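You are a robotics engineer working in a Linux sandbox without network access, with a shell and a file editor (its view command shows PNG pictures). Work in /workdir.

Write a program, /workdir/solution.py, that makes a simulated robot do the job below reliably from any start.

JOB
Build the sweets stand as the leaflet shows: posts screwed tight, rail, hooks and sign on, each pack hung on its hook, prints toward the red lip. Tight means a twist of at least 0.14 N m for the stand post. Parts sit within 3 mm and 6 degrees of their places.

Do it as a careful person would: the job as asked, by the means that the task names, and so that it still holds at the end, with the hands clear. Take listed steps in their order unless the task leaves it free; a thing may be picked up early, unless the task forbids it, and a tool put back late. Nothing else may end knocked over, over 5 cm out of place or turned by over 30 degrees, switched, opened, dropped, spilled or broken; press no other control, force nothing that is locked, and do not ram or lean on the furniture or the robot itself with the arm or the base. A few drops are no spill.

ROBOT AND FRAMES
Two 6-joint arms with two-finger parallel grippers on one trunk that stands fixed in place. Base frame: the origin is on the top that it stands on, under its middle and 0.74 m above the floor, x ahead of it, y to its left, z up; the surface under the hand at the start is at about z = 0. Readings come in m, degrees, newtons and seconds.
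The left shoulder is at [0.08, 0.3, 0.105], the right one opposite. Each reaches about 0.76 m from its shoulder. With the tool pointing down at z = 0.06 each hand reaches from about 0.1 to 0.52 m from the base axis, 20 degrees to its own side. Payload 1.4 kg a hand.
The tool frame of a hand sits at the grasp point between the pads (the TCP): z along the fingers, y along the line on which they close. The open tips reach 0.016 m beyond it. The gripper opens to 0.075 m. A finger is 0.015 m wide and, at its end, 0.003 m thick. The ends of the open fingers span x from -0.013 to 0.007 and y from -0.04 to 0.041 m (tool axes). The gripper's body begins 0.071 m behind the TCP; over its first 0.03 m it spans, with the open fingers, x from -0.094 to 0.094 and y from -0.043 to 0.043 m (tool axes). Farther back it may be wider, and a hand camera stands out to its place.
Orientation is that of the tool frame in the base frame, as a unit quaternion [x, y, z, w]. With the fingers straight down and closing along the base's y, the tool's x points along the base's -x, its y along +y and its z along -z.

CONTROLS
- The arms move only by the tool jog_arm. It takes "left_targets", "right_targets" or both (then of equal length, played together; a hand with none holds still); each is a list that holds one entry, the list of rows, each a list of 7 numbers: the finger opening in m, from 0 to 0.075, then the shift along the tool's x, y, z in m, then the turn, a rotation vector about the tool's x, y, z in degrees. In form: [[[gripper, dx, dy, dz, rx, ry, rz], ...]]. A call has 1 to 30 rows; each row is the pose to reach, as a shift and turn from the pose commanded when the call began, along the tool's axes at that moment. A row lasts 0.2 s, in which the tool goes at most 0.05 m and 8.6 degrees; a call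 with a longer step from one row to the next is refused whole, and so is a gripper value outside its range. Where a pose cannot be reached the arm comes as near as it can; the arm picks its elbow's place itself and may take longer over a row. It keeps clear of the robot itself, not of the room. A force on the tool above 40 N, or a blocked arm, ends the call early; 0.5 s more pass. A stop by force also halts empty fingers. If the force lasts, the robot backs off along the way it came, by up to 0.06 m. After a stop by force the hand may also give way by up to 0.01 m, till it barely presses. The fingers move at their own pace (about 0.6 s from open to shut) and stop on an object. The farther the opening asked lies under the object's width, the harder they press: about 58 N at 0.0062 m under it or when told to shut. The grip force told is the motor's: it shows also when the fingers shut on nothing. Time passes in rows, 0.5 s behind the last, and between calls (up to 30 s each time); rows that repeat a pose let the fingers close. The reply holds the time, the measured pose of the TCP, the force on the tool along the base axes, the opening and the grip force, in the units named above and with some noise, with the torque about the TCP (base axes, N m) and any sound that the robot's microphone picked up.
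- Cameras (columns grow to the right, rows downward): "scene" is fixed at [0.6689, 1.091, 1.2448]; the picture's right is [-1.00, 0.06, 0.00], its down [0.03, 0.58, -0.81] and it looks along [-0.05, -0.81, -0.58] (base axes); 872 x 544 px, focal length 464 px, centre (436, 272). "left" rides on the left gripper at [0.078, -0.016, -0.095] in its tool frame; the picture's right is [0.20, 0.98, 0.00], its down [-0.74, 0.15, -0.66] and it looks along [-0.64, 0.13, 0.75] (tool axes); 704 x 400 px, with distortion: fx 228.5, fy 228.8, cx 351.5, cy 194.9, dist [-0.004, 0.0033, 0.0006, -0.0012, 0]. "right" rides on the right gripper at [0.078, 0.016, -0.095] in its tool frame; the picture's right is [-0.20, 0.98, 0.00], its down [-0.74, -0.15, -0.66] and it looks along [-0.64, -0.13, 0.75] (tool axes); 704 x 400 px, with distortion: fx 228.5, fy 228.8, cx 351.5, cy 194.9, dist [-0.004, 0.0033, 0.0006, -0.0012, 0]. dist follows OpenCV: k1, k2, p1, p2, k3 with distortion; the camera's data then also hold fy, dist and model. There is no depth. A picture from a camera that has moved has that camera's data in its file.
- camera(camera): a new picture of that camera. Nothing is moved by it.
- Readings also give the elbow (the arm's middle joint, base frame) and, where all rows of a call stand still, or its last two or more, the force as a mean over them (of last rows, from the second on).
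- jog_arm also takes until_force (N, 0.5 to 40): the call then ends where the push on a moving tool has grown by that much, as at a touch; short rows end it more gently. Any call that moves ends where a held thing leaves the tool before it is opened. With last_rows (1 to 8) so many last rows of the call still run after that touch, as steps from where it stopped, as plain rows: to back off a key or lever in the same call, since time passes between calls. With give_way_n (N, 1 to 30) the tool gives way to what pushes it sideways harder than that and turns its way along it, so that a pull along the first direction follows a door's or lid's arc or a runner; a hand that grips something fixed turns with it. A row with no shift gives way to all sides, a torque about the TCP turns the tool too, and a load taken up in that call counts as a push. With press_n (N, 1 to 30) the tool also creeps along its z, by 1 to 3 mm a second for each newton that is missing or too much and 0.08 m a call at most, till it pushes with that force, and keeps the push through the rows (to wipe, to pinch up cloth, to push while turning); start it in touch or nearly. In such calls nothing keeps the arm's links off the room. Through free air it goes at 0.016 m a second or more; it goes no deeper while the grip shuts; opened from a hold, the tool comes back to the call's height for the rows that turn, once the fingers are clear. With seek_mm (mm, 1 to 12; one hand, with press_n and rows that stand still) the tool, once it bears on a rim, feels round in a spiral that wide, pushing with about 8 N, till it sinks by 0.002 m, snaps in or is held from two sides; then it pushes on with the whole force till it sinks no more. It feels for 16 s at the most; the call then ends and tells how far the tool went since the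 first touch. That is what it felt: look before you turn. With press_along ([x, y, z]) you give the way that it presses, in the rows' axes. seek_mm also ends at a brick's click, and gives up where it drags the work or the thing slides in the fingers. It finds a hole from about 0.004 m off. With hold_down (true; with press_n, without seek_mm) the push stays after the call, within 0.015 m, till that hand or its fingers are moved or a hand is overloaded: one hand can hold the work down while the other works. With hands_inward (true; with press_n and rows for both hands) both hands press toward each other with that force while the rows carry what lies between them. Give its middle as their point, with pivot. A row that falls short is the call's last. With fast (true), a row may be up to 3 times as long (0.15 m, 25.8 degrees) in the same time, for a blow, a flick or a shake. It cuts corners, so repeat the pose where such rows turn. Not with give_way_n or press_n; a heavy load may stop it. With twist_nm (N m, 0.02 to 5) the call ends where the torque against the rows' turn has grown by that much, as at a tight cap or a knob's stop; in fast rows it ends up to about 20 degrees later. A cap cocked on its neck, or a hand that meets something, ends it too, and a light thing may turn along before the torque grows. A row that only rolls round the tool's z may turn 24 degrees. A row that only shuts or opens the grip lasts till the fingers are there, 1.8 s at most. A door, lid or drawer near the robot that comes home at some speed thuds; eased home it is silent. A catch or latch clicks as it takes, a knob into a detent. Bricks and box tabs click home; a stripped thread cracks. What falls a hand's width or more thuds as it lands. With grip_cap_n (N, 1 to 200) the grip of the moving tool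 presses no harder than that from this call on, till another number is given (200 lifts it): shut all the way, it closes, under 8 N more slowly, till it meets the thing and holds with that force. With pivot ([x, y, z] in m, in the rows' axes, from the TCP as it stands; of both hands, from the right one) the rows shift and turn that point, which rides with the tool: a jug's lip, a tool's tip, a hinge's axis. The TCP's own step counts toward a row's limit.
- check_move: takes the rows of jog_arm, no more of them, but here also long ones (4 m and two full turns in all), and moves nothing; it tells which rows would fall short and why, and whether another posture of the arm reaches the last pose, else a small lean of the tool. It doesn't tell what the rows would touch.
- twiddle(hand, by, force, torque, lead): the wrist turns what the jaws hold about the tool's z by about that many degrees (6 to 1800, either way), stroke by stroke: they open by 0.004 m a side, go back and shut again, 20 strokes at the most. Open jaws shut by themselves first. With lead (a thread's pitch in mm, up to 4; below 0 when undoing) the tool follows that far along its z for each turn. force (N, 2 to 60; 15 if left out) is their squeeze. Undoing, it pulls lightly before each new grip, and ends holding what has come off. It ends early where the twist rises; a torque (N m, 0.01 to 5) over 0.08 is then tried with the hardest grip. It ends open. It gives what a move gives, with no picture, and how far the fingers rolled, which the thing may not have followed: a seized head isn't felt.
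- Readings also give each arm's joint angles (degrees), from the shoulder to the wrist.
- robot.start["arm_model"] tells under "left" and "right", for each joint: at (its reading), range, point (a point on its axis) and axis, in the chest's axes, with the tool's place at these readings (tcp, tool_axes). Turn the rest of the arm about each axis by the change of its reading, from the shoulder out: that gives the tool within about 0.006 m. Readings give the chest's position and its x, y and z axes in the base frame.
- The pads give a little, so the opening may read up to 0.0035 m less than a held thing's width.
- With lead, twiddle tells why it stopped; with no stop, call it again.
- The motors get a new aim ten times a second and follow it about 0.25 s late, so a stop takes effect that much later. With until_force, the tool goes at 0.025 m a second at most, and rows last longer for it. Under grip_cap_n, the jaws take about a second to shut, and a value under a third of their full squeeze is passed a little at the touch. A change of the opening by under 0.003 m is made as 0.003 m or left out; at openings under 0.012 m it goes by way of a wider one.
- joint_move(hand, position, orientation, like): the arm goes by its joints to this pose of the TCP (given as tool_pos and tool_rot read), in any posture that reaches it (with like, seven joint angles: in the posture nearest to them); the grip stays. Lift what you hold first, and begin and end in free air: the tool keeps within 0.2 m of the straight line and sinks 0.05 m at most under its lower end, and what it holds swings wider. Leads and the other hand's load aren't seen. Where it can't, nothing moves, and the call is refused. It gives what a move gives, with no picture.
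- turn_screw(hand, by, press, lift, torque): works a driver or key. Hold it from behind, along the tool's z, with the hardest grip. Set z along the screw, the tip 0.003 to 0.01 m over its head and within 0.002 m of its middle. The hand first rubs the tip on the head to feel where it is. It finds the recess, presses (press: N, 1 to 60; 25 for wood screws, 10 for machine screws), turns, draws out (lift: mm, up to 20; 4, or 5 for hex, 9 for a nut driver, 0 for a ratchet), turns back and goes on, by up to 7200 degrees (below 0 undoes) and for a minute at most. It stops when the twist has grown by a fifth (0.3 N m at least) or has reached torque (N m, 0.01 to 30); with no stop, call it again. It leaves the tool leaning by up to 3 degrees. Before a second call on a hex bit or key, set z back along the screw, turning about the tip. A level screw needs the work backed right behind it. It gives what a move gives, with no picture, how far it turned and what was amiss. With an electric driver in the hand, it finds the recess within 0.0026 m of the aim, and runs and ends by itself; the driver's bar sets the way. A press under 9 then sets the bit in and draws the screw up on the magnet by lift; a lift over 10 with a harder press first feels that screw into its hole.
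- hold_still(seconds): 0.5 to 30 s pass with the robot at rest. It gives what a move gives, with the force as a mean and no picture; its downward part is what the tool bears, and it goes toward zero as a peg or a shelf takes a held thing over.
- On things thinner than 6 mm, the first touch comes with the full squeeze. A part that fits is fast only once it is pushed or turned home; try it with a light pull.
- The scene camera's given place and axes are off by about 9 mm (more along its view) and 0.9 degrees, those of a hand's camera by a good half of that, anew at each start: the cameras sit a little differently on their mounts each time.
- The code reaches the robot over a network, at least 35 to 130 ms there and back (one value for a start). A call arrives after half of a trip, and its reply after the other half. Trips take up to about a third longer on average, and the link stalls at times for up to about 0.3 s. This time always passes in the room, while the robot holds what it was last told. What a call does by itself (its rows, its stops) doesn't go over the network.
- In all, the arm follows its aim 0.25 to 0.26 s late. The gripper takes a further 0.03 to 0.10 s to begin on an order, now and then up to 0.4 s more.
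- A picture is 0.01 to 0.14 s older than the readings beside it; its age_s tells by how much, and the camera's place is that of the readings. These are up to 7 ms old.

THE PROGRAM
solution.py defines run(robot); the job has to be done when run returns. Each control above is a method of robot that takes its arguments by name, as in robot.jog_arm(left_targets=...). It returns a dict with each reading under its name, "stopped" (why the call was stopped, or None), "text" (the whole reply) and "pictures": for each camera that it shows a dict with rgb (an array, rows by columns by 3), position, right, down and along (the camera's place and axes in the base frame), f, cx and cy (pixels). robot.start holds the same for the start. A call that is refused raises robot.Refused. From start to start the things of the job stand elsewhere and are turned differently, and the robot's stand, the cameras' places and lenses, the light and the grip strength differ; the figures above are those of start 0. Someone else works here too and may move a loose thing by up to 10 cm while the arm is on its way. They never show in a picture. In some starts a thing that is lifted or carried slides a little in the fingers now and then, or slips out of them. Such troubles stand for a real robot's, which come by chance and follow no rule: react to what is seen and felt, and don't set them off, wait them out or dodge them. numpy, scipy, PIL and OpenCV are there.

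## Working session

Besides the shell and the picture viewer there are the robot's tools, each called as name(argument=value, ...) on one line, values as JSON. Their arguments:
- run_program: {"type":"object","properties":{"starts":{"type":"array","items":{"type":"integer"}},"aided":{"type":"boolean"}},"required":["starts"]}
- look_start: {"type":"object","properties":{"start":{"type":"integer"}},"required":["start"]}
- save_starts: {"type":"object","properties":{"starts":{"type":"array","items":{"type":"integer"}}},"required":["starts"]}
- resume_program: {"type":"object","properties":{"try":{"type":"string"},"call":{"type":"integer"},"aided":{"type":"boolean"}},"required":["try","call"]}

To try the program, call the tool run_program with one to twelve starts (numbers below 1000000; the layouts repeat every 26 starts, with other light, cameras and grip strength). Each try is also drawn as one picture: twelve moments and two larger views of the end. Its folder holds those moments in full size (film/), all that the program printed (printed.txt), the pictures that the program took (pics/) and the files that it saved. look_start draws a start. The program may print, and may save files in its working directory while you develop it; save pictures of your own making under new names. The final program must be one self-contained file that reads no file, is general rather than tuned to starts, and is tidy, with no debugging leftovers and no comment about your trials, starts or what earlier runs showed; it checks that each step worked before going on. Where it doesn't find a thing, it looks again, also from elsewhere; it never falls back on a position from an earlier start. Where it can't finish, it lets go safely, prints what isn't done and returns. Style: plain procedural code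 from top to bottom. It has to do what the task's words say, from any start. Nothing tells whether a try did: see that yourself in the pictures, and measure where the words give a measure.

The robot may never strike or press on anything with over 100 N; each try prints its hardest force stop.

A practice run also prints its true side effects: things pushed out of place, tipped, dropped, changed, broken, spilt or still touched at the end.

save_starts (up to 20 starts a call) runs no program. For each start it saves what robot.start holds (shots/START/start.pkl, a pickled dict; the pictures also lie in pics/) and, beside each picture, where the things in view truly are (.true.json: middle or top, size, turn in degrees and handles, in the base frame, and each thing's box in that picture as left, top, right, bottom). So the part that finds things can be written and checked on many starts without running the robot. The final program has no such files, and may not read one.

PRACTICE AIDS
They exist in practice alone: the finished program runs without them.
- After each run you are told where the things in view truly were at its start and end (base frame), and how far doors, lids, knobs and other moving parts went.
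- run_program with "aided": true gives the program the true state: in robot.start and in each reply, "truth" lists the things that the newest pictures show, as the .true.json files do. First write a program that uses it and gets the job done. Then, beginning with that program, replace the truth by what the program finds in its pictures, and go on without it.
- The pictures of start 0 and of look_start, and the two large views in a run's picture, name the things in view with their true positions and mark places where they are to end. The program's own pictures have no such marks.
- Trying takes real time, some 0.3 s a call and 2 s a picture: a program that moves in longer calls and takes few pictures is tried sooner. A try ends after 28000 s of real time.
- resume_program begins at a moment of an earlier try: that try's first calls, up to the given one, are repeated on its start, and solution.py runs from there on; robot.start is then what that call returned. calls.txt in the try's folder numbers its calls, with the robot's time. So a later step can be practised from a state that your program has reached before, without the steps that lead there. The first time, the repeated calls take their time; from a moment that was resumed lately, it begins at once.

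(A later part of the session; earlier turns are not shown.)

```bash
cd /workdir/dev; cat src/00_head.py src/10_geometry.py src/20_parts.py
```

```text
"""Builds the sweets stand: posts, rail, hooks, sign, packs."""
from types import SimpleNamespace

import cv2
import numpy as np
from scipy.linalg import eigvalsh
from scipy.spatial import ConvexHull, KDTree
from scipy.spatial.transform import Rotation
import pickle  # DEV

MM = 0.001
DEG = np.pi / 180
HANDS = ("left", "right")


class Trouble(Exception):
    """A step did not work out."""
# ---------------------------------------------------------------- rigid motions

def frame(R=np.eye(3), t=(0, 0, 0)):
    T = np.eye(4)
    T[:3, :3], T[:3, 3] = R, t
    return T


def rotation(vector):
    return cv2.Rodrigues(np.asarray(vector, float))[0]


def shift(x=0, y=0, z=0):
    return frame(t=(x, y, z))


def turn(x=0, y=0, z=0):
    """A turn by these angles in degrees, about x first and about z last."""
    return frame(Rotation.from_euler("xyz", (x, y, z), degrees=True).as_matrix())


def nudge(v):
    """The motion of a shift v[:3] and a rotation vector v[3:]."""
    return frame(rotation(v[3:]), v[:3])


def as_nudge(T):
    return np.r_[T[:3, 3], Rotation.from_matrix(T[:3, :3]).as_rotvec()]


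def inverse(T):
    return frame(T[:3, :3].T, -T[:3, :3].T @ T[:3, 3])


def apply(T, points):
    return points @ T[:3, :3].T + T[:3, 3]


def adjoint(T):
    """Turns a small motion in the frame T into the same motion in T's parent frame."""
    R, (x, y, z) = T[:3, :3], T[:3, 3]
    A = np.zeros((6, 6))
    A[:3, :3] = A[3:, 3:] = R
    A[:3, 3:] = np.array([[0, -z, y], [z, 0, -x], [-y, x, 0]]) @ R
    return A


def between(A, B, share):
    v = as_nudge(inverse(A) @ B)
    return A @ nudge(v * share)


def apart(A, B):
    """Distance (m) and angle (rad) between two poses."""
    v = as_nudge(inverse(A) @ B)
    return np.linalg.norm(v[:3]), np.linalg.norm(v[3:])


def unit(v):
    return v / (np.linalg.norm(v, axis=-1, keepdims=True) + 1e-12)


def spread(mm, degrees):
    """Standard deviations of a pose; each argument is one number or one for each axis."""
    return np.r_[np.broadcast_to(mm, 3) * MM, np.broadcast_to(degrees, 3) * DEG]
# ---------------------------------------------------------------- shapes
# Parts are made of convex solids, given in mm. A part's x points to its front, its z up.

def solid(colour, corners):
    """A convex solid: its planes, points on its skin, and points on its edges with the normals that meet there."""
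    corners = np.array(corners, float) * MM
    hull = ConvexHull(corners)
    edges = []
    for face, others in enumerate(hull.neighbors):
        for k, other in enumerate(others):
            one, two = hull.equations[[face, other], :3]
            if face < other and one @ two < 0.9999:
                edges += edge_points(*corners[np.delete(hull.simplices[face], k)], one, two)
    skin = np.concatenate([face_points(*corners[face]) for face in hull.simplices])
    skin = skin[np.unique(skin // (4 * MM), axis=0, return_index=True)[1]]
    return SimpleNamespace(colour=colour, corners=corners, edges=np.array(edges), facing=np.zeros(3),
                           planes=np.unique(hull.equations.round(7), axis=0), skin=np.r_[corners, skin])


def face_points(a, b, c):
    u, v = np.meshgrid(*(np.linspace(0, 1, int(np.linalg.norm(end - a) / (3 * MM)) + 2) for end in (b, c)))
    within = u + v <= 1
    return a + np.outer(u[within], b - a) + np.outer(v[within], c - a)


def edge_points(a, b, one, two):
    count = int(np.linalg.norm(b - a) / (3 * MM)) + 1
    return [(a + (b - a) * (i + 0.5) / count, b - a, one, two) for i in range(count)]


def box(colour, xs, ys, zs):
    return solid(colour, [(x, y, z) for x in xs for y in ys for z in zs])


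def circle(centre, radius, normal=(0, 0, 1), sides=20):
    normal = unit(np.array(normal, float))
    u = np.cross((0, 1, 0), normal)
    angles = (np.arange(sides) + 0.5) * 2 * np.pi / sides
    radius = radius * 2 / (1 + np.cos(np.pi / sides)) if sides > 4 else radius * np.sqrt(2)
    return centre + radius * (np.outer(np.cos(angles), u) + np.outer(np.sin(angles), np.cross(normal, u)))


def cylinder(colour, a, b, radius, end_radius=None):
    axis = np.subtract(b, a)
    return solid(colour, np.r_[circle(a, radius, axis), circle(b, end_radius or radius, axis)])


def rim(colour, corners, normal):
    """The border of a face of that colour, which lies to the right on the way from corner to corner."""
    corners, normal = np.array(corners, float) * MM, np.array(normal, float)
    edges = [point for a, b in zip(corners, np.roll(corners, -1, 0))
             for point in edge_points(a, b, normal, unit(np.cross(normal, b - a)))]
    return SimpleNamespace(colour=colour, edges=np.array(edges))


def hole(colour, centre, radius, normal=(0, 0, 1), sides=20):
    return rim(colour, circle(centre, radius, normal, sides), normal)


def top_face(xs, ys, z):
    return rim("white", [(xs[0], ys[0], z), (xs[0], ys[1], z), (xs[1], ys[1], z), (xs[1], ys[0], z)], (0, 0, 1))


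def shape(solids, rims=()):
    """White solids show no clear edges where they lie in the shade, so only their rims count."""
    drawn = [one for one in solids if one.colour != "white"]
    pieces = drawn + list(rims)
    counts = [len(piece.edges) for piece in pieces]
    return SimpleNamespace(solids=solids, colour=solids[0].colour, middle=solids[0].corners.mean(0),
                           edges=np.concatenate([piece.edges for piece in pieces]),
                           corners=np.concatenate([one.corners for one in solids]),
                           edge_colour=np.repeat([piece.colour for piece in pieces], counts),
                           is_rim=np.repeat(np.arange(len(pieces)) >= len(drawn), counts))


def pack_shape(colour):
    label = box("white", (-10.1, -9), (-21, 21), (3.7, 62))
    label.facing = np.array([-1, 0, 0])
    return shape([box(colour, (-10, 10), (-25, 25), (0, 66)), box(colour, (-1, 1), (-25, 25), (66, 95)), label],
                 [rim("white", [(-10.1, -21, 3.7), (-10.1, 21, 3.7), (-10.1, 21, 62), (-10.1, -21, 62)], (-1, 0, 0))]
                 + [hole(colour, (side, 0, 83), 4.5, (side, 0, 0)) for side in (-1, 1)])


BOARD_TOP = 8 * MM
STUD_X, STUD_Y, PLATE, STUD_TOP = -27, 165, 10, 22
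POST_BODY, POST_TOP, RAIL_HEIGHT, PEG = 96, 128, 16, 15
HOOK_Y = (117, 39, -39, -117)
PACKS = ("purple", "yellow", "green", "red")
LABEL = np.array([(10, y, z) for y in np.linspace(-17, 17, 6) for z in np.linspace(9, 57, 7)]) * MM
ROD = np.array([(9, 0, 7.5), (61.3, 0, 16.1)])
SHAPES = {
    "foot": shape([box("white", (-49.7, 44.6), (-184.6, 184.6), (0, 9.2)),
                   box("red", (44.6, 48.8), (-184.6, 184.6), (0, 21.6))]
                  + [cylinder("metal", (STUD_X, y, 9.2), (STUD_X, y, 20.7), 3.9) for y in (-STUD_Y, STUD_Y)],
                  [top_face((-49.7, 44.6), (-184.6, 184.6), 9.2)]),
    "rail": shape([box("white", (-15, 15), (-180, 180), (0, 15.6))],
                  [top_face((-15, 15), (-180, 180), 15.6)]
                  + [hole("white", (0, y, 15.6), 5.7) for y in (-STUD_Y, STUD_Y)]
                  + [hole("white", (0, y, 15.6), 4.5, sides=4) for y in HOOK_Y]),
    "sign": shape([box("red", (-13.3, -10.1), (-178, 178), (0, 58))]
                  + [cylinder("red", (0, y, 0), (0, y, 22), 12.3) for y in (-STUD_Y, STUD_Y)],
                  [hole("red", (0, y, 22), 5.4) for y in (-STUD_Y, STUD_Y)]),
    "post": shape([cylinder("black", (0, 0, 0), (0, 0, POST_BODY), 13),
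                   cylinder("metal", (0, 0, POST_BODY), (0, 0, 124), 5),
                   cylinder("metal", (0, 0, 124), (0, 0, POST_TOP), 5, 3)]),
    "hook": shape([box("blue", (-8.65, 8.65), (-8.55, 8.55), (0, 17.3)), cylinder("metal", *ROD, 1.5),
                   box("blue", (-3.8, 3.8), (-3.8, 3.8), (-PEG, 0))]),
    **{colour + " pack": pack_shape(colour) for colour in PACKS}}
KIND = {"foot": "foot", "rail": "rail", "sign": "sign",
        **{colour + " pack": colour + " pack" for colour in PACKS},
        **{f"post {i + 1}": "post" for i in range(2)}, **{f"hook {i + 1}": "hook" for i in range(4)}}

# How a part may rest on the board, and by how much that may vary: as it is laid out, and after a fall.
LAID_OUT = {kind: (shift(z=BOARD_TOP), spread((30, 30, 0.1), (0.05, 0.05, 10))) for kind in SHAPES}
LAID_OUT["hook"] = shift(z=BOARD_TOP + 18 * MM), spread((30, 30, 0.4), (1, 1, 10))
ASKEW = spread((30, 30, 5), (5, 5, 10))
TOPPLED = {"foot": [], "rail": [turn(y=90)], "sign": [turn(y=-90), turn(y=122)], "post": [turn(y=90)],
           "hook": [turn(x=90), turn(x=-90), turn(y=-90), turn(x=180)],
           **{colour + " pack": [turn(y=90), turn(y=-90), turn(x=90), turn(x=-90)] for colour in PACKS}}


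def grounded(kind, way):
    """The pose of a part that is turned that way, with its lowest point at zero and its middle over the origin."""
    x, y, _ = apply(way, SHAPES[kind].middle)
    return shift(-x, -y, -apply(way, SHAPES[kind].corners)[:, 2].min()) @ way


RESTS = {kind: [grounded(kind, way) for way in [np.eye(4)] + TOPPLED[kind]] for kind in SHAPES}
HOOK_SEAT = box("wood", (-25, 70), (-30, 30), (-18, 0))

# The hand in its tool frame. A finger's y counts outward from its pad.
TIP, PINCH = shift(1.25 * MM, 0, 16 * MM), shift(z=8 * MM)
FINGER = [solid("black", [(8.5, 0, 17), (-6, 0, 17), (7, 3.5, 15), (-6, 3, 16), (8.5, 0, -12), (7.5, 7.6, -12),
                          (-22, 0, -3), (-28, 0, -12), (-26, 7.6, -12)]),
          solid("black", [(8.5, 0, -12), (7.5, 7.6, -12), (-28, 0, -12), (-26, 7.6, -12), (-44, 0, -35),
                          (8.5, 23, -48), (-44, 23, -48), (8.5, 0, -64), (8.5, 26, -64), (-50, 0, -64), (-50, 26, -64)]),
          solid("black", [(-44, 0, -35), (-44, 23, -45), (-96, 0, -52), (-96, 26, -52)]
                + [(x, y, -64) for x in (-96, -44) for y in (0, 26)])]
FINGER_EDGES = np.array([[(6.2, 3, 13.4), (6.7, 7.1, -11.5)], [(6.7, 7.1, -11.5), (7.2, 21.9, -48)],
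                         [(7.9, 0, 16.1), (-5.2, 0, 16.4)], [(-5.2, 0, 16.4), (-21.4, 0, -3)],
                         [(-21.4, 0, -3), (-43.3, 0, -35)]]) * MM
PALM = [box("black", (-96, 5), (-52, 52), (-85, -60)), box("black", (-80, -5), (-35, 35), (-275, -85))]
CAMERA_BODY = box("black", (-5, 94), (-43, 43), (-135, -78))


def inside(one, points):
    """How far the points lie inside a solid; below zero outside."""
    return -(points @ one.planes[:, :3].T + one.planes[:, 3]).max(1)


def crossed(one, eye, points):
    """Whether the lines of sight from the eye to the points pass through a solid."""
    start = one.planes[:, :3] @ eye + one.planes[:, 3] + 0.25 * MM
    slope = (points - eye) @ one.planes[:, :3].T
    share = -start / np.where(slope == 0, 1e-12, slope)
    return np.where(slope < 0, share, 0).max(1) < np.where(slope >= 0, share, 1).min(1).clip(max=1)
```

```bash
cd /workdir/dev; cat src/30_belief.py src/40_arms.py
```

```text
# ---------------------------------------------------------------- belief
# One Kalman filter holds the pose of every part and all that is off in the arms and cameras.
# Each unknown has six numbers. A pose is kept relative to its parent: the room, a hand or a part.

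ARM_UNKNOWNS = [hand + what for hand in HANDS for what in (" base", " zero", " slack", "", " camera")]
SLOT = {name: slice(6 * i, 6 * i + 6) for i, name in enumerate(ARM_UNKNOWNS + list(KIND))}
SLACK = np.full(6, 0.07 * DEG)
DRIFT = spread(0.5, 0.1)
cov = np.zeros((6 * len(SLOT),) * 2)
value, parent, arms = {}, {}, {}


def assume(name, guess, sigma, on=None):
    """Starts an unknown afresh."""
    value[name], parent[name] = guess, on
    cov[SLOT[name], :] = cov[:, SLOT[name]] = 0
    loosen(name, sigma)


def turned_spread(sigma, axes):
    """The covariance of a spread that is given along other axes."""
    A = adjoint(axes)
    return A @ np.diag(np.square(sigma)) @ A.T


def loosen(name, sigma, axes=np.eye(4)):
    cov[SLOT[name], SLOT[name]] += turned_spread(sigma, axes)


def fade(name, keep, sigma):
    """Lets an error that changes as the arm moves fall back to its usual spread."""
    keep = np.broadcast_to(keep, 6)
    old = value[name]
    value[name] = old * keep if old.ndim == 1 else nudge(as_nudge(old) * keep)
    cov[SLOT[name], :] *= keep[:, None]
    cov[:, SLOT[name]] *= keep
    loosen(name, sigma * np.sqrt(1 - keep ** 2))


def correct(step):
    for name, old in value.items():
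        value[name] = old + step[SLOT[name]] if old.ndim == 1 else old @ nudge(step[SLOT[name]])


def chain(hand, q):
    """The tool's pose at these joint angles, and what each joint does to it in the tool's axes."""
    arm = arms[hand]
    T, screws = arm.chest, np.zeros((6, 6))
    for j, (axis, point) in enumerate(zip(arm.axes, arm.points)):
        screws[:, j] = adjoint(T) @ arm.screws[j]
        R = rotation(axis * (q[j] - arm.at[j]))
        T = T @ frame(R, point - R @ point)
    T = T @ arm.tool
    return T, adjoint(inverse(T)) @ screws


def true_chain(hand, q):
    """Like chain, but where the hand truly is when its joints read q."""
    T, screws = chain(hand, q + value[hand + " zero"] + value[hand + " slack"])
    return value[hand + " base"] @ T @ value[hand], screws


def linearise(name):
    """The pose in the room, and how it changes (in its own axes) with each unknown."""
    J = np.zeros((6, len(cov)))
    if name is None:
        return np.eye(4), J
    if name in HANDS:
        T, screws = true_chain(name, arms[name].q)
        J[:, SLOT[name + " base"]] = adjoint(inverse(T) @ value[name + " base"])
        J[:, SLOT[name + " zero"]] = J[:, SLOT[name + " slack"]] = screws
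    else:
        T, J = linearise(parent[name])
        T, J = T @ value[name], adjoint(inverse(value[name])) @ J
    J[:, SLOT[name]] += np.eye(6)
    return T, J


def pose(name):
    return linearise(name)[0]


def relative(name, to):
    """The pose of one frame seen from another, and its change with each unknown."""
    (A, JA), (B, JB) = linearise(to), linearise(name)
    T = inverse(A) @ B
    return T, JB - adjoint(inverse(T)) @ JA


def hand_over(name, to):
    """From now on the part rides with another parent."""
    value[name], J = relative(name, to)
    parent[name] = to
    cov[SLOT[name], :] = J @ cov
    cov[:, SLOT[name]] = cov @ J.T


def turn_round(name):
    """The part faces the other way than was thought."""
    half = turn(z=180)
    value[name] = value[name] @ half
    cov[SLOT[name], :] = adjoint(half) @ cov[SLOT[name], :]
    cov[:, SLOT[name]] = cov[:, SLOT[name]] @ adjoint(half).T


def insist(name, to, target, noise):
    """Takes in the knowledge that one frame lies at target, seen from another."""
    total = np.zeros(len(cov))
    for _ in range(3):
        T, J = relative(name, to)
        gain = cov @ J.T @ np.linalg.inv(J @ cov @ J.T + noise)
        step = gain @ (as_nudge(inverse(T) @ target) + J @ total) - total
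        correct(step)
        total += step
    cov[:] = cov - gain @ J @ cov
    cov[:] = (cov + cov.T) / 2
# ---------------------------------------------------------------- arms

JOINTS, SHOULDER, ELBOW = [0, 1, 3, 4, 5, 6], 1, 2
FRICTION = np.array([0.2, 0.62, 0.35, 0.2, 0.2, 0.25]) * DEG
OPEN = 0.075


def read_pose(reply, hand):
    return frame(Rotation.from_quat(reply[hand + "_tool_rot"]).as_matrix(), reply[hand + "_tool_pos"])


def set_up_arms(start):
    for hand in HANDS:
        model = start["arm_model"][hand]
        axes, points = unit(np.array(model["axis"])[JOINTS]), np.array(model["point"])[JOINTS]
        limits = np.array(model["range"])[JOINTS] * DEG
        arms[hand] = SimpleNamespace(
            chest=frame(np.array(start["chest axes"]).T, start["chest position"]),
            tool=frame(Rotation.from_matrix(np.array(model["tool_axes"]).T).as_matrix(), model["tcp"]),
            axes=axes, points=points, screws=np.c_[np.cross(points, axes), axes],
            at=np.array(model["at"])[JOINTS] * DEG, low=limits[:, 0], high=limits[:, 1],
            q=np.array(model["at"])[JOINTS] * DEG, aim=read_pose(start, hand), aim_known=False,
            bias=np.zeros(6), grip=OPEN, holds=None, grasp=None, white=np.full(3, 195.0))
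        picture = start["pictures"][hand]
        view = Rotation.from_matrix(np.c_[picture["right"], picture["down"], picture["along"]]).as_matrix()
        mount = inverse(read_pose(start, hand)) @ frame(view, picture["position"])
        assume(hand + " base", np.eye(4), spread(6, 0.7))
        assume(hand + " zero", np.zeros(6), np.full(6, 2.5 * DEG))
        assume(hand + " slack", np.zeros(6), SLACK)
        assume(hand, np.eye(4), DRIFT)
        assume(hand + " camera", mount, spread((3, 3, 6), 0.4), on=hand)
    take_readings(start)


def usable_range(hand):
    """The joints' true stops. Besides, the elbow is neither stretched nor folded, and the upper arm not far back."""
    arm, zero = arms[hand], value[hand + " zero"]
    low, high = arm.low + np.maximum(-zero - 2 * DEG, 0), arm.high - np.maximum(zero - 2 * DEG, 0)
    low[ELBOW], high[ELBOW], low[SHOULDER] = 27 * DEG, 143 * DEG, -48 * DEG
    return low, high


def as_read(hand, T, q):
    """The joint readings near q that go with a pose as it is read."""
    return solve(hand, T, q, chain, margin=-np.inf)[0]


def solve(hand, goal, q, model=true_chain, margin=1.2 * DEG, care=0.15):
    """Joint readings near q that bring the tool to the goal, and by how much they miss it (a radian counts as care)."""
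    weight, (low, high) = np.repeat([1, care], 3), usable_range(hand)
    low, high = low + margin, high - margin
    for _ in range(40):
        T, screws = model(hand, q)
        error, J = as_nudge(inverse(T) @ goal) * weight, screws * weight[:, None]
        pull = J.T @ error
        J[:, ((q <= low) & (pull < 0)) | ((q >= high) & (pull > 0))] = 0
        step = np.linalg.solve(J.T @ J + 1e-5 * np.eye(6), J.T @ error)
        q = np.clip(q + step * min(1, 0.4 / (np.abs(step).max() + 1e-12)), low, high)
        if np.abs(step).max() < 1e-4:
            break
    return q, np.linalg.norm(error)


def take_readings(reply):
    for hand, arm in arms.items():
        q = as_read(hand, read_pose(reply, hand), np.array(reply[hand + "_joint angles"])[JOINTS] * DEG)
        moved = np.maximum(np.abs(q - arm.q) - 0.1 * DEG, 0)
        fade(hand + " slack", np.exp(-moved / DEG), SLACK)
        fade(hand, np.exp(-np.linalg.norm(moved) / (60 * DEG)), DRIFT)
        arm.q, arm.width = q, reply[hand + "_width"]
        arm.force = np.array(reply[hand + "_force"])
    return reply


def lose_aim(hand):
    """After a call that moves by itself, the command lies somewhere within the joints' friction."""
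    arm = arms[hand]
    lead = as_read(hand, arm.aim, arm.q) - arm.q - arm.bias
    arm.aim = chain(hand, arm.q + arm.bias + 0.5 * np.clip(lead, -FRICTION, FRICTION))[0]
    arm.aim_known = False


def regain_aim(robot, hand):
    """In free air, a move by joints to where the hand is makes its command known again."""
    arm = arms[hand]
    if arm.aim_known:
        return
    here = chain(hand, arm.q)[0]
    like = np.insert(arm.q / DEG, 2, 0).tolist()
    try:
        take_readings(robot.joint_move(hand=hand, position=here[:3, 3].tolist(), like=like,
                                       orientation=Rotation.from_matrix(here[:3, :3]).as_quat().tolist()))
        arm.aim, arm.aim_known, arm.bias = here, True, np.zeros(6)
    except robot.Refused:
        pass


def fell_short(reply):
    return bool(reply["stopped"]) or "out of reach" in reply["text"]


def send(robot, hand, aims, **options):
    """Commands the tool through these poses, one a row."""
    arm = arms[hand]
    for first in range(0, len(aims), 30):
        batch = aims[first:first + 30]
        steps = [as_nudge(inverse(arm.aim) @ aim) for aim in batch]
        rows = [[float(arm.grip), *step[:3].tolist(), *(step[3:] / DEG).tolist()] for step in steps]
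        reply = take_readings(robot.jog_arm(**{hand + "_targets": [rows]}, **options))
        arm.aim = batch[-1]
        if "commanded pose is now the measured one" in reply["text"]:
            arm.aim, arm.aim_known = chain(hand, arm.q)[0], False
        elif fell_short(reply) or "press_n" in options:
            lose_aim(hand)
        if reply["stopped"]:
            break
    return reply


def telling_part(hand, step):
    """A step of the joints without the part of it that hardly moves the tool."""
    J = chain(hand, arms[hand].q)[1] * np.repeat([1, 0.1], 3)[:, None]
    return np.linalg.solve(J.T @ J + 0.04 ** 2 * np.eye(6), J.T @ J @ step)


def drive(robot, hand, path, pace=0.03, free=True, first=(), **options):
    """Moves through joint readings. Each joint's command leads by what its friction holds back."""
    arm = arms[hand]
    aims, last, start, held, way = [arm.aim, *first], arm.q, arm.q, arm.q, np.zeros(6)
    for goal in path:
        distance, angle = apart(chain(hand, last)[0], chain(hand, goal)[0])
        count = int(max(distance / pace, angle / (7 * DEG), np.abs(goal - last).max() / (7 * DEG))) + 1
        for q in np.linspace(last, goal, count + 1)[1:]:
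            moving = np.abs(q - held) > 0.04 * DEG
            way, held = np.where(moving, np.sign(q - held), way), np.where(moving, q, held)
            command = np.clip(q + arm.bias + way * FRICTION, arm.low, arm.high)
            aim, before = chain(hand, command)[0], aims[-1]
            distance, angle = apart(before, aim)
            parts = int(max(distance / 0.048, angle / (8.4 * DEG))) + 1
            aims += [between(before, aim, (i + 1) / parts) for i in range(parts)]
        last = goal
    reply = send(robot, hand, aims[1:] + aims[-1:], **options)
    DEV.moves.append((DEV.calls, hand, start, last, command, way, arm.bias, arm.q, free, arm.holds, len(aims), reply["stopped"]))  # DEV
    if free and not fell_short(reply):
        short = (command - arm.q - arm.bias - way * FRICTION) * np.abs(way)
        short = telling_part(hand, np.where((np.abs(arm.q - start) > 0.04 * DEG) | (short * way > 0), short, 0))
        arm.bias = np.clip(arm.bias + np.interp(np.abs(short), (0.4 * DEG, 1.5 * DEG), (0.3, 0.8)) * short, -3 * DEG, 3 * DEG)
    return reply
```

```bash
cd /workdir/dev; cat src/50_vision.py
```

```text
# ---------------------------------------------------------------- pictures

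EDGE_ERROR = spread(0.15, 0.03)
SIZE_ERROR = 0.4 * MM
GAMMA = 1.7
GLINT_TRUST = 0.2
SURPRISE = 40
STRAY = 0.1
bench = SimpleNamespace(border=ConvexHull([(x, y) for x in (0.18, 0.45) for y in (-0.39, 0.39)]).equations, seats=[])
facing = {}


def ramp(x, zero, one):
    return np.clip((x - zero) / (one - zero), 0, 1)


def colour_maps(rgb):
    """For each colour, how well each pixel fits it, from 0 to 1. The picture is scaled so that white is 1."""
    hue, tint, light = cv2.split(cv2.cvtColor(rgb.astype(np.float32), cv2.COLOR_RGB2HSV))
    dark = ramp(light, 0.43, 0.3) * ramp(tint * light, 0.14, 0.1)

    def coloured(middle, width, least):
        near = ramp(np.abs((hue - middle + 180) % 360 - 180), width + 4, width - 4)
        return np.maximum(near * ramp(tint, least - 0.08, least + 0.08), 0.45 * dark)

    return {"white": ramp(tint, 0.27, 0.17) * ramp(light, 0.36, 0.5), "black": dark,
            "any": np.ones_like(hue), "metal": 0.2 + 0.8 * ramp(tint * light, 0.2, 0.11),
            "red": coloured(358, 17, 0.42), "yellow": coloured(46, 15, 0.54),
            "green": coloured(130, 48, 0.25), "blue": coloured(220, 20, 0.28), "purple": coloured(275, 30, 0.3)}


def make_view(hand, picture, fallen=False):
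    rgb = cv2.GaussianBlur(picture["rgb"].astype(np.float32) ** GAMMA, (0, 0), 0.6) ** (1 / GAMMA)
    return SimpleNamespace(hand=hand, camera=hand + " camera", rgb=rgb, size=rgb.shape[1::-1], fallen=fallen,
                           maps=colour_maps(rgb / arms[hand].white),
                           failed={}, searched=[],  # DEV
                           focal=np.array([picture["f"], picture.get("fy", picture["f"])]),
                           centre=np.array([picture["cx"], picture["cy"]]), dist=picture.get("dist", np.zeros(5)))


def project(view, points):
    """Pixels of points in the camera's frame."""
    x, y = (points[:, :2] / np.maximum(points[:, 2:], 0.005)).T
    k1, k2, p1, p2, k3 = view.dist
    r2 = np.minimum(x * x + y * y, 5)
    radial = 1 + r2 * (k1 + r2 * (k2 + r2 * k3))
    return np.c_[x * radial + 2 * p1 * x * y + p2 * (r2 + 2 * x * x),
                 y * radial + p1 * (r2 + 2 * y * y) + 2 * p2 * x * y] * view.focal + view.centre


def pixel_slopes(view, X, points, normals):
    """How far the points move along these picture directions as their frame X is nudged."""
    seen = apply(X, points)
    flat = normals * view.focal / seen[:, 2:]
    along = np.c_[flat, -(flat * seen[:, :2]).sum(1) / seen[:, 2]] @ X[:3, :3]
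    return np.c_[along, np.cross(points, along)]


def hand_solids(T, width, with_camera=True):
    """The solids of a hand at the pose T, each with its pose."""
    fingers = [(one, T @ frame(np.diag([1, side, 1]), (0, side * width / 2, 0))) for side in (-1, 1) for one in FINGER]
    return fingers + [(one, T) for one in PALM + [CAMERA_BODY] * with_camera]


def seat_of(name):
    """The piece of the wooden block in which a hook waits."""
    waiting = KIND[name] == "hook" and parent[name] is None and value[name][2, 2] > 0.97
    return [HOOK_SEAT] if waiting else []


def screens(view, but):
    """All solids that may hide a part, with their poses seen from the camera."""
    back = inverse(pose(view.camera))
    found = [pair for hand in HANDS for pair in hand_solids(back @ pose(hand), arms[hand].width, hand != view.hand)]
    for name in KIND:
        if name in value:
            X = back @ pose(name)
            found += [(one, X) for one in SHAPES[KIND[name]].solids * (name not in but) + seat_of(name)]
    return found


def unhidden(solids, points):
    """Which points (camera's frame) no solid hides."""
    free = np.ones(len(points), bool)
    for one, X in solids:
        back = inverse(X)
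        free[free] = ~crossed(one, back[:3, 3], apply(back, points[free]))
    return free


def outline(view, model, X, others, spacing=3):
    """The edge points of a part at X that show in the picture, with their outward directions there."""
    points, tangents, one, two = model.edges.transpose(1, 0, 2)
    eye = unit(inverse(X)[:3, 3] - points)
    a, b = (eye * one).sum(1), (eye * two).sum(1)
    border = np.where(model.is_rim, a > 0.2, (a > 0) != (b > 0))
    crease = ~model.is_rim & (np.minimum(a, b) > 0.15) & ((one * two).sum(1) < 0.5)
    seen = apply(X, points)
    pixels = project(view, seen)
    keep = np.flatnonzero((border | crease) & (seen[:, 2] > 0.03)
                          & (pixels > 4).all(1) & (pixels < np.subtract(view.size, 5)).all(1))
    keep = keep[np.unique(pixels[keep] // spacing @ (1, 1000), return_index=True)[1]]
    keep = keep[unhidden([(one, X) for one in model.solids] + others, seen[keep])]
    along = unit(project(view, apply(X, points[keep] + 0.1 * MM * unit(tangents[keep]))) - pixels[keep])
    normals = np.c_[-along[:, 1], along[:, 0]]
    outward = np.where(model.is_rim[:, None], two, one + two)[keep]
    outward = project(view, apply(X, points[keep] + 0.1 * MM * outward)) - pixels[keep]
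    normals *= np.sign((normals * outward).sum(1, keepdims=True) + 1e-9)
    within = 1.03 * (seen[keep] - np.c_[2.5 * normals / view.focal, np.zeros(len(keep))] * seen[keep, 2:])
    clear = np.ones(len(keep), bool)
    for printed in model.solids:
        if inverse(X)[:3, 3] @ printed.facing > printed.corners[0] @ printed.facing:
            clear &= unhidden([(printed, X)], within) | (model.edge_colour[keep] == printed.colour)
    keep = keep[clear]
    _, edge, counts = np.unique(np.c_[tangents, one, two][keep].round(3), axis=0, return_inverse=True, return_counts=True)
    return SimpleNamespace(points=points[keep], pixels=pixels[keep], normals=normals[clear],
                           weights=1 / (1 + counts[edge.ravel()] / 10),
                           border=border[keep], colours=model.edge_colour[keep])


def profiles(image, pixels, normals, steps):
    """The image along the normal of each point, averaged over three pixels along its edge."""
    total = 0
    for side in (-1, 0, 1):
        at = (pixels + side * normals[:, ::-1] * (1, -1))[:, None] + steps[:, None] * normals[:, None]
        total = total + cv2.remap(image, at.astype(np.float32), None, cv2.INTER_CUBIC, borderMode=cv2.BORDER_REPLICATE)
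    return total / 3


def edge_scores(view, line, reach):
    """Along each point's normal: the steps in pixels, and how good an edge in the part's colour lies there."""
    steps = np.arange(-2 * int(reach + 4), 2 * int(reach + 4) + 1) / 2
    rgb = profiles(view.rgb, line.pixels, line.normals, steps).clip(0)
    contrast, slope = (np.linalg.norm(np.roll(tones, -1, 1) - np.roll(tones, 1, 1), axis=2) for tones in (rgb, rgb ** GAMMA))
    fit = np.ones_like(slope)
    for colour in set(line.colours):
        chosen = line.colours == colour
        fit[chosen] = profiles(view.maps[colour], line.pixels[chosen], line.normals[chosen], steps).clip(0, 1)
    within = np.maximum(np.roll(fit, 3, 1), np.roll(fit, 6, 1))
    beyond = np.minimum(np.roll(fit, -3, 1), np.roll(fit, -6, 1))
    colours = np.where(line.border[:, None], within * (1 - 0.5 * beyond), 0.7 * np.maximum(within, beyond))
    before, after = np.roll(slope, 1, 1), np.roll(slope, -1, 1)
    peaks = (slope >= before) & (slope > after) & (contrast > 2.5) & (np.abs(steps) <= reach)
    finer = (0.25 * (before - after) / np.minimum(before - 2 * slope + after, -1e-6)).clip(-0.5, 0.5)
    return steps + finer, peaks * colours * contrast / (contrast + 8)


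def best_nudge(view, line, J, doubt, reach):
    """Tries many small motions of an outline at once, ever closer round the best, for the one with most edges."""
    scores = edge_scores(view, line, reach)[1] * line.weights[:, None]
    columns, rows = np.arange(scores.shape[1]), np.arange(len(scores))[:, None]
    prior, random = np.linalg.inv(doubt), np.random.default_rng(0)
    mean, cloud = np.zeros(6), np.linalg.inv(prior / 2 + J.T @ J / len(J) / (0.35 * reach) ** 2)
    for _ in range(9):
        blur = max(0.8, 0.4 * np.sqrt(((J @ cloud) * J).sum(1).mean()))
        blurred = scores.copy()
        for by in range(1, int(5 * blur)):
            wider = np.maximum(scores[:, (columns - by).clip(0)], scores[:, (columns + by).clip(max=columns[-1])])
            blurred = np.maximum(blurred, wider * np.exp(-0.5 * (by / 2 / blur) ** 2))
        tries = mean + random.standard_normal((800, 6)) @ np.linalg.cholesky(cloud).T
        at = np.rint(2 * J @ tries.T + columns[-1] / 2).astype(int).clip(0, columns[-1])
        total = blurred[rows, at].sum(0) - 0.1 * ((tries @ prior) * tries).sum(1)
        best = tries[np.argsort(-total)[:30]]
        mean, cloud = best.mean(0), np.cov(best.T) + 0.1 * cloud
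        if blur == 0.8:
            break
    return mean


def fit_edges(view, trace, expected, doubt, limit=24):
    """Fits a pose (camera's frame) to the picture's edges. trace(X) gives the outline at the pose X."""
    X, prior = expected, np.linalg.inv(doubt)
    for stage in range(4):
        line = trace(X)
        if line.border.sum() < 10:
            return None
        J = pixel_slopes(view, X, line.points, line.normals)
        if stage < 2:
            reach = min(limit, 2 + 4 * np.sqrt(((J @ doubt) * J).sum(1).max()))
            X, limit = X @ nudge(best_nudge(view, line, J, doubt, reach)), max(4, reach / 3)
            continue
        steps, scores = edge_scores(view, line, 2.5)
        best = np.arange(len(steps)), (scores * np.exp(-0.5 * (steps / 1.2) ** 2)).argmax(1)
        targets, quality = line.pixels + steps[best][:, None] * line.normals, scores[best]
        trust = np.where(line.colours == "metal", GLINT_TRUST, 1)
        for _ in range(3):
            miss = ((targets - project(view, apply(X, line.points))) * line.normals).sum(1)
            J = pixel_slopes(view, X, line.points, line.normals)
            weight = line.weights * trust * quality / (1 + (miss / 0.6) ** 2) / 0.6 ** 2
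            H, pull = J.T @ (J * weight[:, None]), J.T @ (weight * miss)
            last, X = X, X @ nudge(np.linalg.solve(H + prior, pull + prior @ as_nudge(inverse(X) @ expected)))
    noise = np.linalg.inv(H + np.diag(spread(200, 60) ** -2))
    measured, noise = last @ nudge(noise @ pull), noise + np.diag(EDGE_ERROR ** 2)
    farther = (line.points.mean(0) - inverse(X)[:3, 3]) * SIZE_ERROR / np.linalg.norm(line.points.std(0))
    noise[:3, :3] += np.outer(farther, farther)
    good = (quality > 0.1) & (np.abs(miss) < 1.3)
    return SimpleNamespace(pose=X, measured=measured, noise=noise, line=line, good=good, size=line.border.sum(),
                           support=support(J[line.border], good[line.border]), share=good[line.border].mean())


def support(J, good):
    """The share of an outline that the picture bears out, along the direction in which it is least."""
    ways = unit(J[:, :3])
    return eigvalsh(ways[good].T @ ways[good] + 4 * good.mean() * np.eye(3), ways.T @ ways + 4 * np.eye(3))[0]


def surprise(view, name, fit):
    """How far a fit lies from what was believed, in squared standard deviations."""
    expected, J = relative(name, view.camera)
    off = as_nudge(inverse(expected) @ fit.measured)
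    return off @ np.linalg.solve(J @ cov @ J.T + fit.noise, off)


def fit_part(view, name):
    expected, J = relative(name, view.camera)
    model, others = SHAPES[KIND[name]], screens(view, [name])
    return fit_edges(view, lambda X: outline(view, model, X, others), expected, J @ cov @ J.T)


def calibrate_mount(view):
    """The open fingers show how the camera sits on its hand."""
    shares = np.linspace(0.1, 0.9, 9)[:, None, None]
    ends = np.concatenate([(FINGER_EDGES + (0, arms[view.hand].width / 2, 0)) * (1, side, 1) for side in (-1, 1)])
    points = (ends[:, 0] + shares * (ends[:, 1] - ends[:, 0])).reshape(-1, 3)
    tangents = np.tile(ends[:, 1] - ends[:, 0], (len(shares), 1))

    def trace(X):
        pixels = project(view, apply(X, points))
        along = unit(project(view, apply(X, points + 0.01 * tangents)) - pixels)
        return SimpleNamespace(points=points, pixels=pixels, normals=along[:, ::-1] * (1, -1),
                               weights=np.full(len(points), 0.5), border=np.ones(len(points), bool),
                               colours=np.full(len(points), "any"))

    expected, J = relative(view.hand, view.camera)
    fit = fit_edges(view, trace, expected, J @ cov @ J.T, limit=40)
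    if fit.support > 0.7:
        insist(view.hand, view.camera, fit.measured, fit.noise)
    return fit


def paint(view, solids, canvas, corner=(0, 0), ink=1):
    for one, X in solids:
        seen = apply(X, one.corners)
        if seen[:, 2].min() > 0.005:
            hull = cv2.convexHull(((project(view, seen) - corner) * 16).astype(np.int32))
            cv2.fillConvexPoly(canvas, hull, ink, shift=4)
    return canvas


def overlap(view, model, X, blob, open_to_view):
    """How well the part's silhouette at X, in its colours, covers a blob of the picture: 0 to 1."""
    seen = apply(X, model.corners)
    pixels = project(view, seen)
    (x0, y0), (x1, y1) = (bound.clip(0, view.size).astype(int) for bound in (pixels.min(0), pixels.max(0) + 1))
    if x1 <= x0 or y1 <= y0 or seen[:, 2].min() < 0.01:
        return 0
    window, eye = np.s_[y0:y1, x0:x1], inverse(X)[:3, 3]
    agrees = np.full((y1 - y0, x1 - x0), np.nan, np.float32)
    for one in model.solids:
        if np.median(np.ptp(one.corners, axis=0)) > 12 * MM and (eye - one.corners[0]) @ one.facing >= 0:
            drawn = paint(view, [(one, X)], np.zeros(agrees.shape, np.uint8), (x0, y0)) > 0
            np.copyto(agrees, view.maps[one.colour][window], where=drawn)
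    drawn = (agrees >= 0) & open_to_view[window]
    return agrees[drawn].sum() / (drawn.sum() + blob.area - (blob.mask[window] & drawn).sum())


def climb(score, X, step):
    """Shifts and turns a pose on the level as long as its score grows."""
    best = score(X)
    for scale in (1, 0.5, 0.25, 0.125):
        for _ in range(8):
            around = shift(*X[:3, 3])
            moves = [around @ nudge(np.eye(6)[axis] * size * scale * side) @ inverse(around) @ X
                     for axis, size in ((0, step), (1, step), (5, 12 * DEG)) for side in (-1, 1)]
            scores = [score(move) for move in moves]
            if max(scores) <= best:
                break
            best, X = max(scores), moves[np.argmax(scores)]
    return best, X


def beyond_border(points):
    """How far points (x, y) lie outside the stretch of the bench on which the parts are laid out."""
    return (points @ bench.border[:, :2].T + bench.border[:, 2]).max(-1)


def may_lie(name, X):
    """Whether a part can have got to the pose X. The stand is at most shoved a little once it bears something."""
    if name == "foot" and "foot" in parent.values():
        return np.less(apart(value[name], X), (1.3 * STRAY, 45 * DEG)).all()
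    return beyond_border(apply(X, SHAPES[KIND[name]].middle)[:2]) < STRAY


def guesses(view, name):
    """Poses in the room at which the part would look like some blob of the picture, the best first."""
    model, camera = SHAPES[KIND[name]], pose(view.camera)
    back, blank = inverse(camera), np.zeros(view.size[::-1], np.uint8)
    covered = cv2.dilate(paint(view, screens(view, view.missed), blank), np.ones((5, 5))) > 0
    mask = cv2.morphologyEx(((view.maps[model.colour] > 0.5) & ~covered).astype(np.uint8), cv2.MORPH_OPEN, np.ones((2, 2)))
    count, labels, stats, centres = cv2.connectedComponentsWithStats(mask)
    length = np.ptp(model.solids[0].corners, axis=0).max()
    middles = [one.corners.mean(0) for one in model.solids[:2] if one.colour == model.colour]
    middles += [np.mean(middles, axis=0)] * (len(middles) > 1)
    rests = [LAID_OUT[KIND[name]]] + [(shift(z=BOARD_TOP) @ rest, ASKEW) for rest in RESTS[KIND[name]]] * view.fallen
    found = []
    for label in np.flatnonzero(stats[1:, 4] > 40) + 1:
        ray = camera[:3, :3] @ np.r_[(centres[label] - view.centre) / view.focal, 1]
        blob = SimpleNamespace(mask=labels == label, area=stats[label, 4])

        def score(X, blob=blob):
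            return overlap(view, model, back @ X, blob, ~covered)

        for rest, sigma in rests:
            seeds = []
            for middle in apply(rest, np.array(middles)):
                depth = (middle[2] - camera[2, 3]) / min(ray[2], -1e-6)
                x, y, _ = camera[:3, 3] + depth * ray
                extent = stats[label, 2:4].max() * depth / view.focal[0]
                if beyond_border(np.array([x, y])) < STRAY and 0.3 < extent / length < 3.5:
                    seeds.append([shift(x, y) @ turn(z=yaw) @ shift(*-middle[:2]) @ rest for yaw in range(0, 360, 15)])
            quarters = np.reshape(np.swapaxes(seeds, 0, 1), (4, -1, 4, 4)) if seeds else []
            seeds = [seed for seed in (max(quarter, key=score) for quarter in quarters) if score(seed) > 0.15]
            if seeds:
                best = max((climb(score, seed, min(length / 3, 0.016)) for seed in seeds), key=lambda peak: peak[0])
                found.append((*best, score, sigma))
    return sorted((guess for guess in found if guess[0] > 0.5), key=lambda guess: -guess[0])[:3 + 3 * view.fallen]


def set_down(name, X, sigma):
    """Starts a part afresh at X, with a spread that is given along the room's axes."""
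    assume(name, X, np.zeros(6))
    loosen(name, sigma, frame(X[:3, :3].T))


def middle_of(name):
    return apply(pose(name), SHAPES[KIND[name]].middle)


def in_sight(view, name, points):
    """Which points of a part (camera's frame) lie in the picture with nothing else before them."""
    pixels = project(view, points)
    framed = (points[:, 2] > 0.03) & (pixels > 0).all(1) & (pixels < np.subtract(view.size, 1)).all(1)
    return framed & unhidden(screens(view, [name]), points)


def wholly_seen(view, name, fit):
    body = apply(fit.pose, SHAPES[KIND[name]].solids[0].skin)
    return fit.size >= 40 and in_sight(view, name, body).mean() > 0.85


def search(view, name, rival=None):
    """Looks all over the picture for a loose part. Where it beats its rival fit, it is taken to be from now on."""
    saved, best, camera, starts = (dict(value), dict(parent), cov.copy()), None, pose(view.camera), []
    for _, X, likeness, sigma in guesses(view, name):
        around = shift(*apply(X, SHAPES[KIND[name]].middle))
        turned = [around @ turn(z=yaw) @ inverse(around) @ X for yaw in range(0, 360, 90 if KIND[name] == "hook" else 180)]
        starts += [(X, likeness, sigma) for X in turned if may_lie(name, X)]
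    for X, likeness, sigma in starts:
        set_down(name, X, sigma)
        fit = fit_part(view, name)
        if fit and fit.size >= 25:
            fit.merit = fit.support + fit.share + likeness(camera @ fit.pose) - 0.1 * (sigma is ASKEW)
            if DEV.robot is None and DEV.verbose: print(name, mmdeg(camera @ fit.pose), fit.size, "%.2f %.2f %.2f" % (fit.support, fit.share, fit.merit))  # DEV
            if best is None or fit.merit > best[0].merit:
                best = fit, X, sigma, likeness
    value.clear()
    value.update(saved[0])
    parent.update(saved[1])
    cov[:] = saved[2]
    if best is None or best[0].support < 0.72 or best[0].merit < 2.3:
        return None
    fit, X, sigma, likeness = best
    if view.fallen and not wholly_seen(view, name, fit):
        return None
    if rival and fit.merit < rival.support + rival.share + likeness(camera @ rival.pose) + 0.15:
        return None
    if name not in value or surprise(view, name, fit) > SURPRISE:
        set_down(name, X, sigma)
        facing[name] = 0
    return fit


def read_label(view, name, X):
    """Only the back of a pack is white. Each clear sight of a face counts for or against the way it is taken to face."""
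    eye = unit(inverse(X)[:3, 3] - LABEL.mean(0) * (0, 1, 1))
    face = apply(X, LABEL * (np.sign(eye[0]), 1, 1))
    x, y = np.rint(project(view, face[in_sight(view, name, face)])).astype(int).T
    if abs(eye[0]) > 0.3 and len(x) >= 12:
        facing[name] += np.sign(eye[0]) * (1 - 2 * view.maps["white"][y, x].mean())
        dlog("label", name, "%.2f %.2f %.1f" % (eye[0], view.maps["white"][y, x].mean(), facing[name]))  # DEV
    if facing[name] < 0:
        facing[name] *= -1
        turn_round(name)


def take_in(view, name, fit):
    fit.surprise = surprise(view, name, fit)  # DEV
    insist(name, view.camera, fit.measured, fit.noise)
    view.fits[name] = fit
    if name.endswith("pack") and parent[name] is None:
        read_label(view, name, fit.pose)
    if name == "foot":
        on_white = (fit.line.pixels - 4 * fit.line.normals)[fit.good & (fit.line.colours == "white")]
        if len(on_white) > 100:
            x, y = on_white.astype(int).T
            arms[view.hand].white = np.median(view.rgb[y, x], axis=0)


def let_slide(name, mm, degrees, down=0):
    """A held part may slide between the pads, mostly downward, and turn about the line on which they close."""
    loosen(name, spread((mm, mm / 10, mm), (degrees / 10, degrees, degrees / 10)), inverse(value[name]) @ PINCH)
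    across = inverse(value[name])[:3, 1]
    fall = pose(name)[2, :3] - across * (across @ pose(name)[2, :3])
    cov[SLOT[name], SLOT[name]][:3, :3] += np.outer(fall, fall) * (down * MM) ** 2


def agrees(view, name, fit):
    least = 1.3 - fit.share if fit and name == arms[view.hand].holds else 0.55
    return fit is not None and fit.support > least and surprise(view, name, fit) < SURPRISE


def fit_held(view, name):
    """Fits a held part where it was and where it may have slid to, and keeps the account that suits the picture."""
    steady, before = fit_part(view, name), cov.copy()
    unmoved = agrees(view, name, steady) and surprise(view, name, steady) < 12
    let_slide(name, 1.2, 7, down=5)
    slid = fit_part(view, name)
    if agrees(view, name, slid) and not (unmoved and steady.support + steady.share > slid.support + slid.share - 0.1):
        dlog("SLID", name, steady and (steady.support, steady.share), slid.support, slid.share, mmdeg(inverse(relative(name, view.camera)[0]) @ slid.pose))  # DEV
        return slid
    cov[:] = before
    return steady


def study(view, loose):
    """Takes in all that a picture shows. Loose parts that are not where they were are searched for."""
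    view.fits, view.missed, gone, weak = {}, [], [], {}
    for name in KIND:
        fit = (fit_held if name == arms[view.hand].holds else fit_part)(view, name) if name in value else None
        if agrees(view, name, fit) and name in loose and fit.support < 0.85:
            view.missed.append(name)
            weak[name] = fit
        elif agrees(view, name, fit):
            take_in(view, name, fit)
        elif name not in value or fit:
            view.missed.append(name)
            view.failed[name] = fit  # DEV
            if fit: fit.surprise = surprise(view, name, fit)  # DEV
            if fit and fit.size >= 25 and fit.share < 0.4:
                gone.append(name)
    for name in [name for name in view.missed if name in loose]:
        fit = search(view, name, weak.get(name)) or weak.get(name)
        if fit and (name in value):
            take_in(view, name, fit)
            view.missed.remove(name)
            if fit is not weak.get(name): view.searched.append(name)  # DEV
            for twin in loose:
                if twin != name and twin in value and np.linalg.norm(middle_of(twin) - middle_of(name)) < 12 * MM:
                    del value[twin]
        elif name in gone and name in value and name != "foot":
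            del value[name]
```

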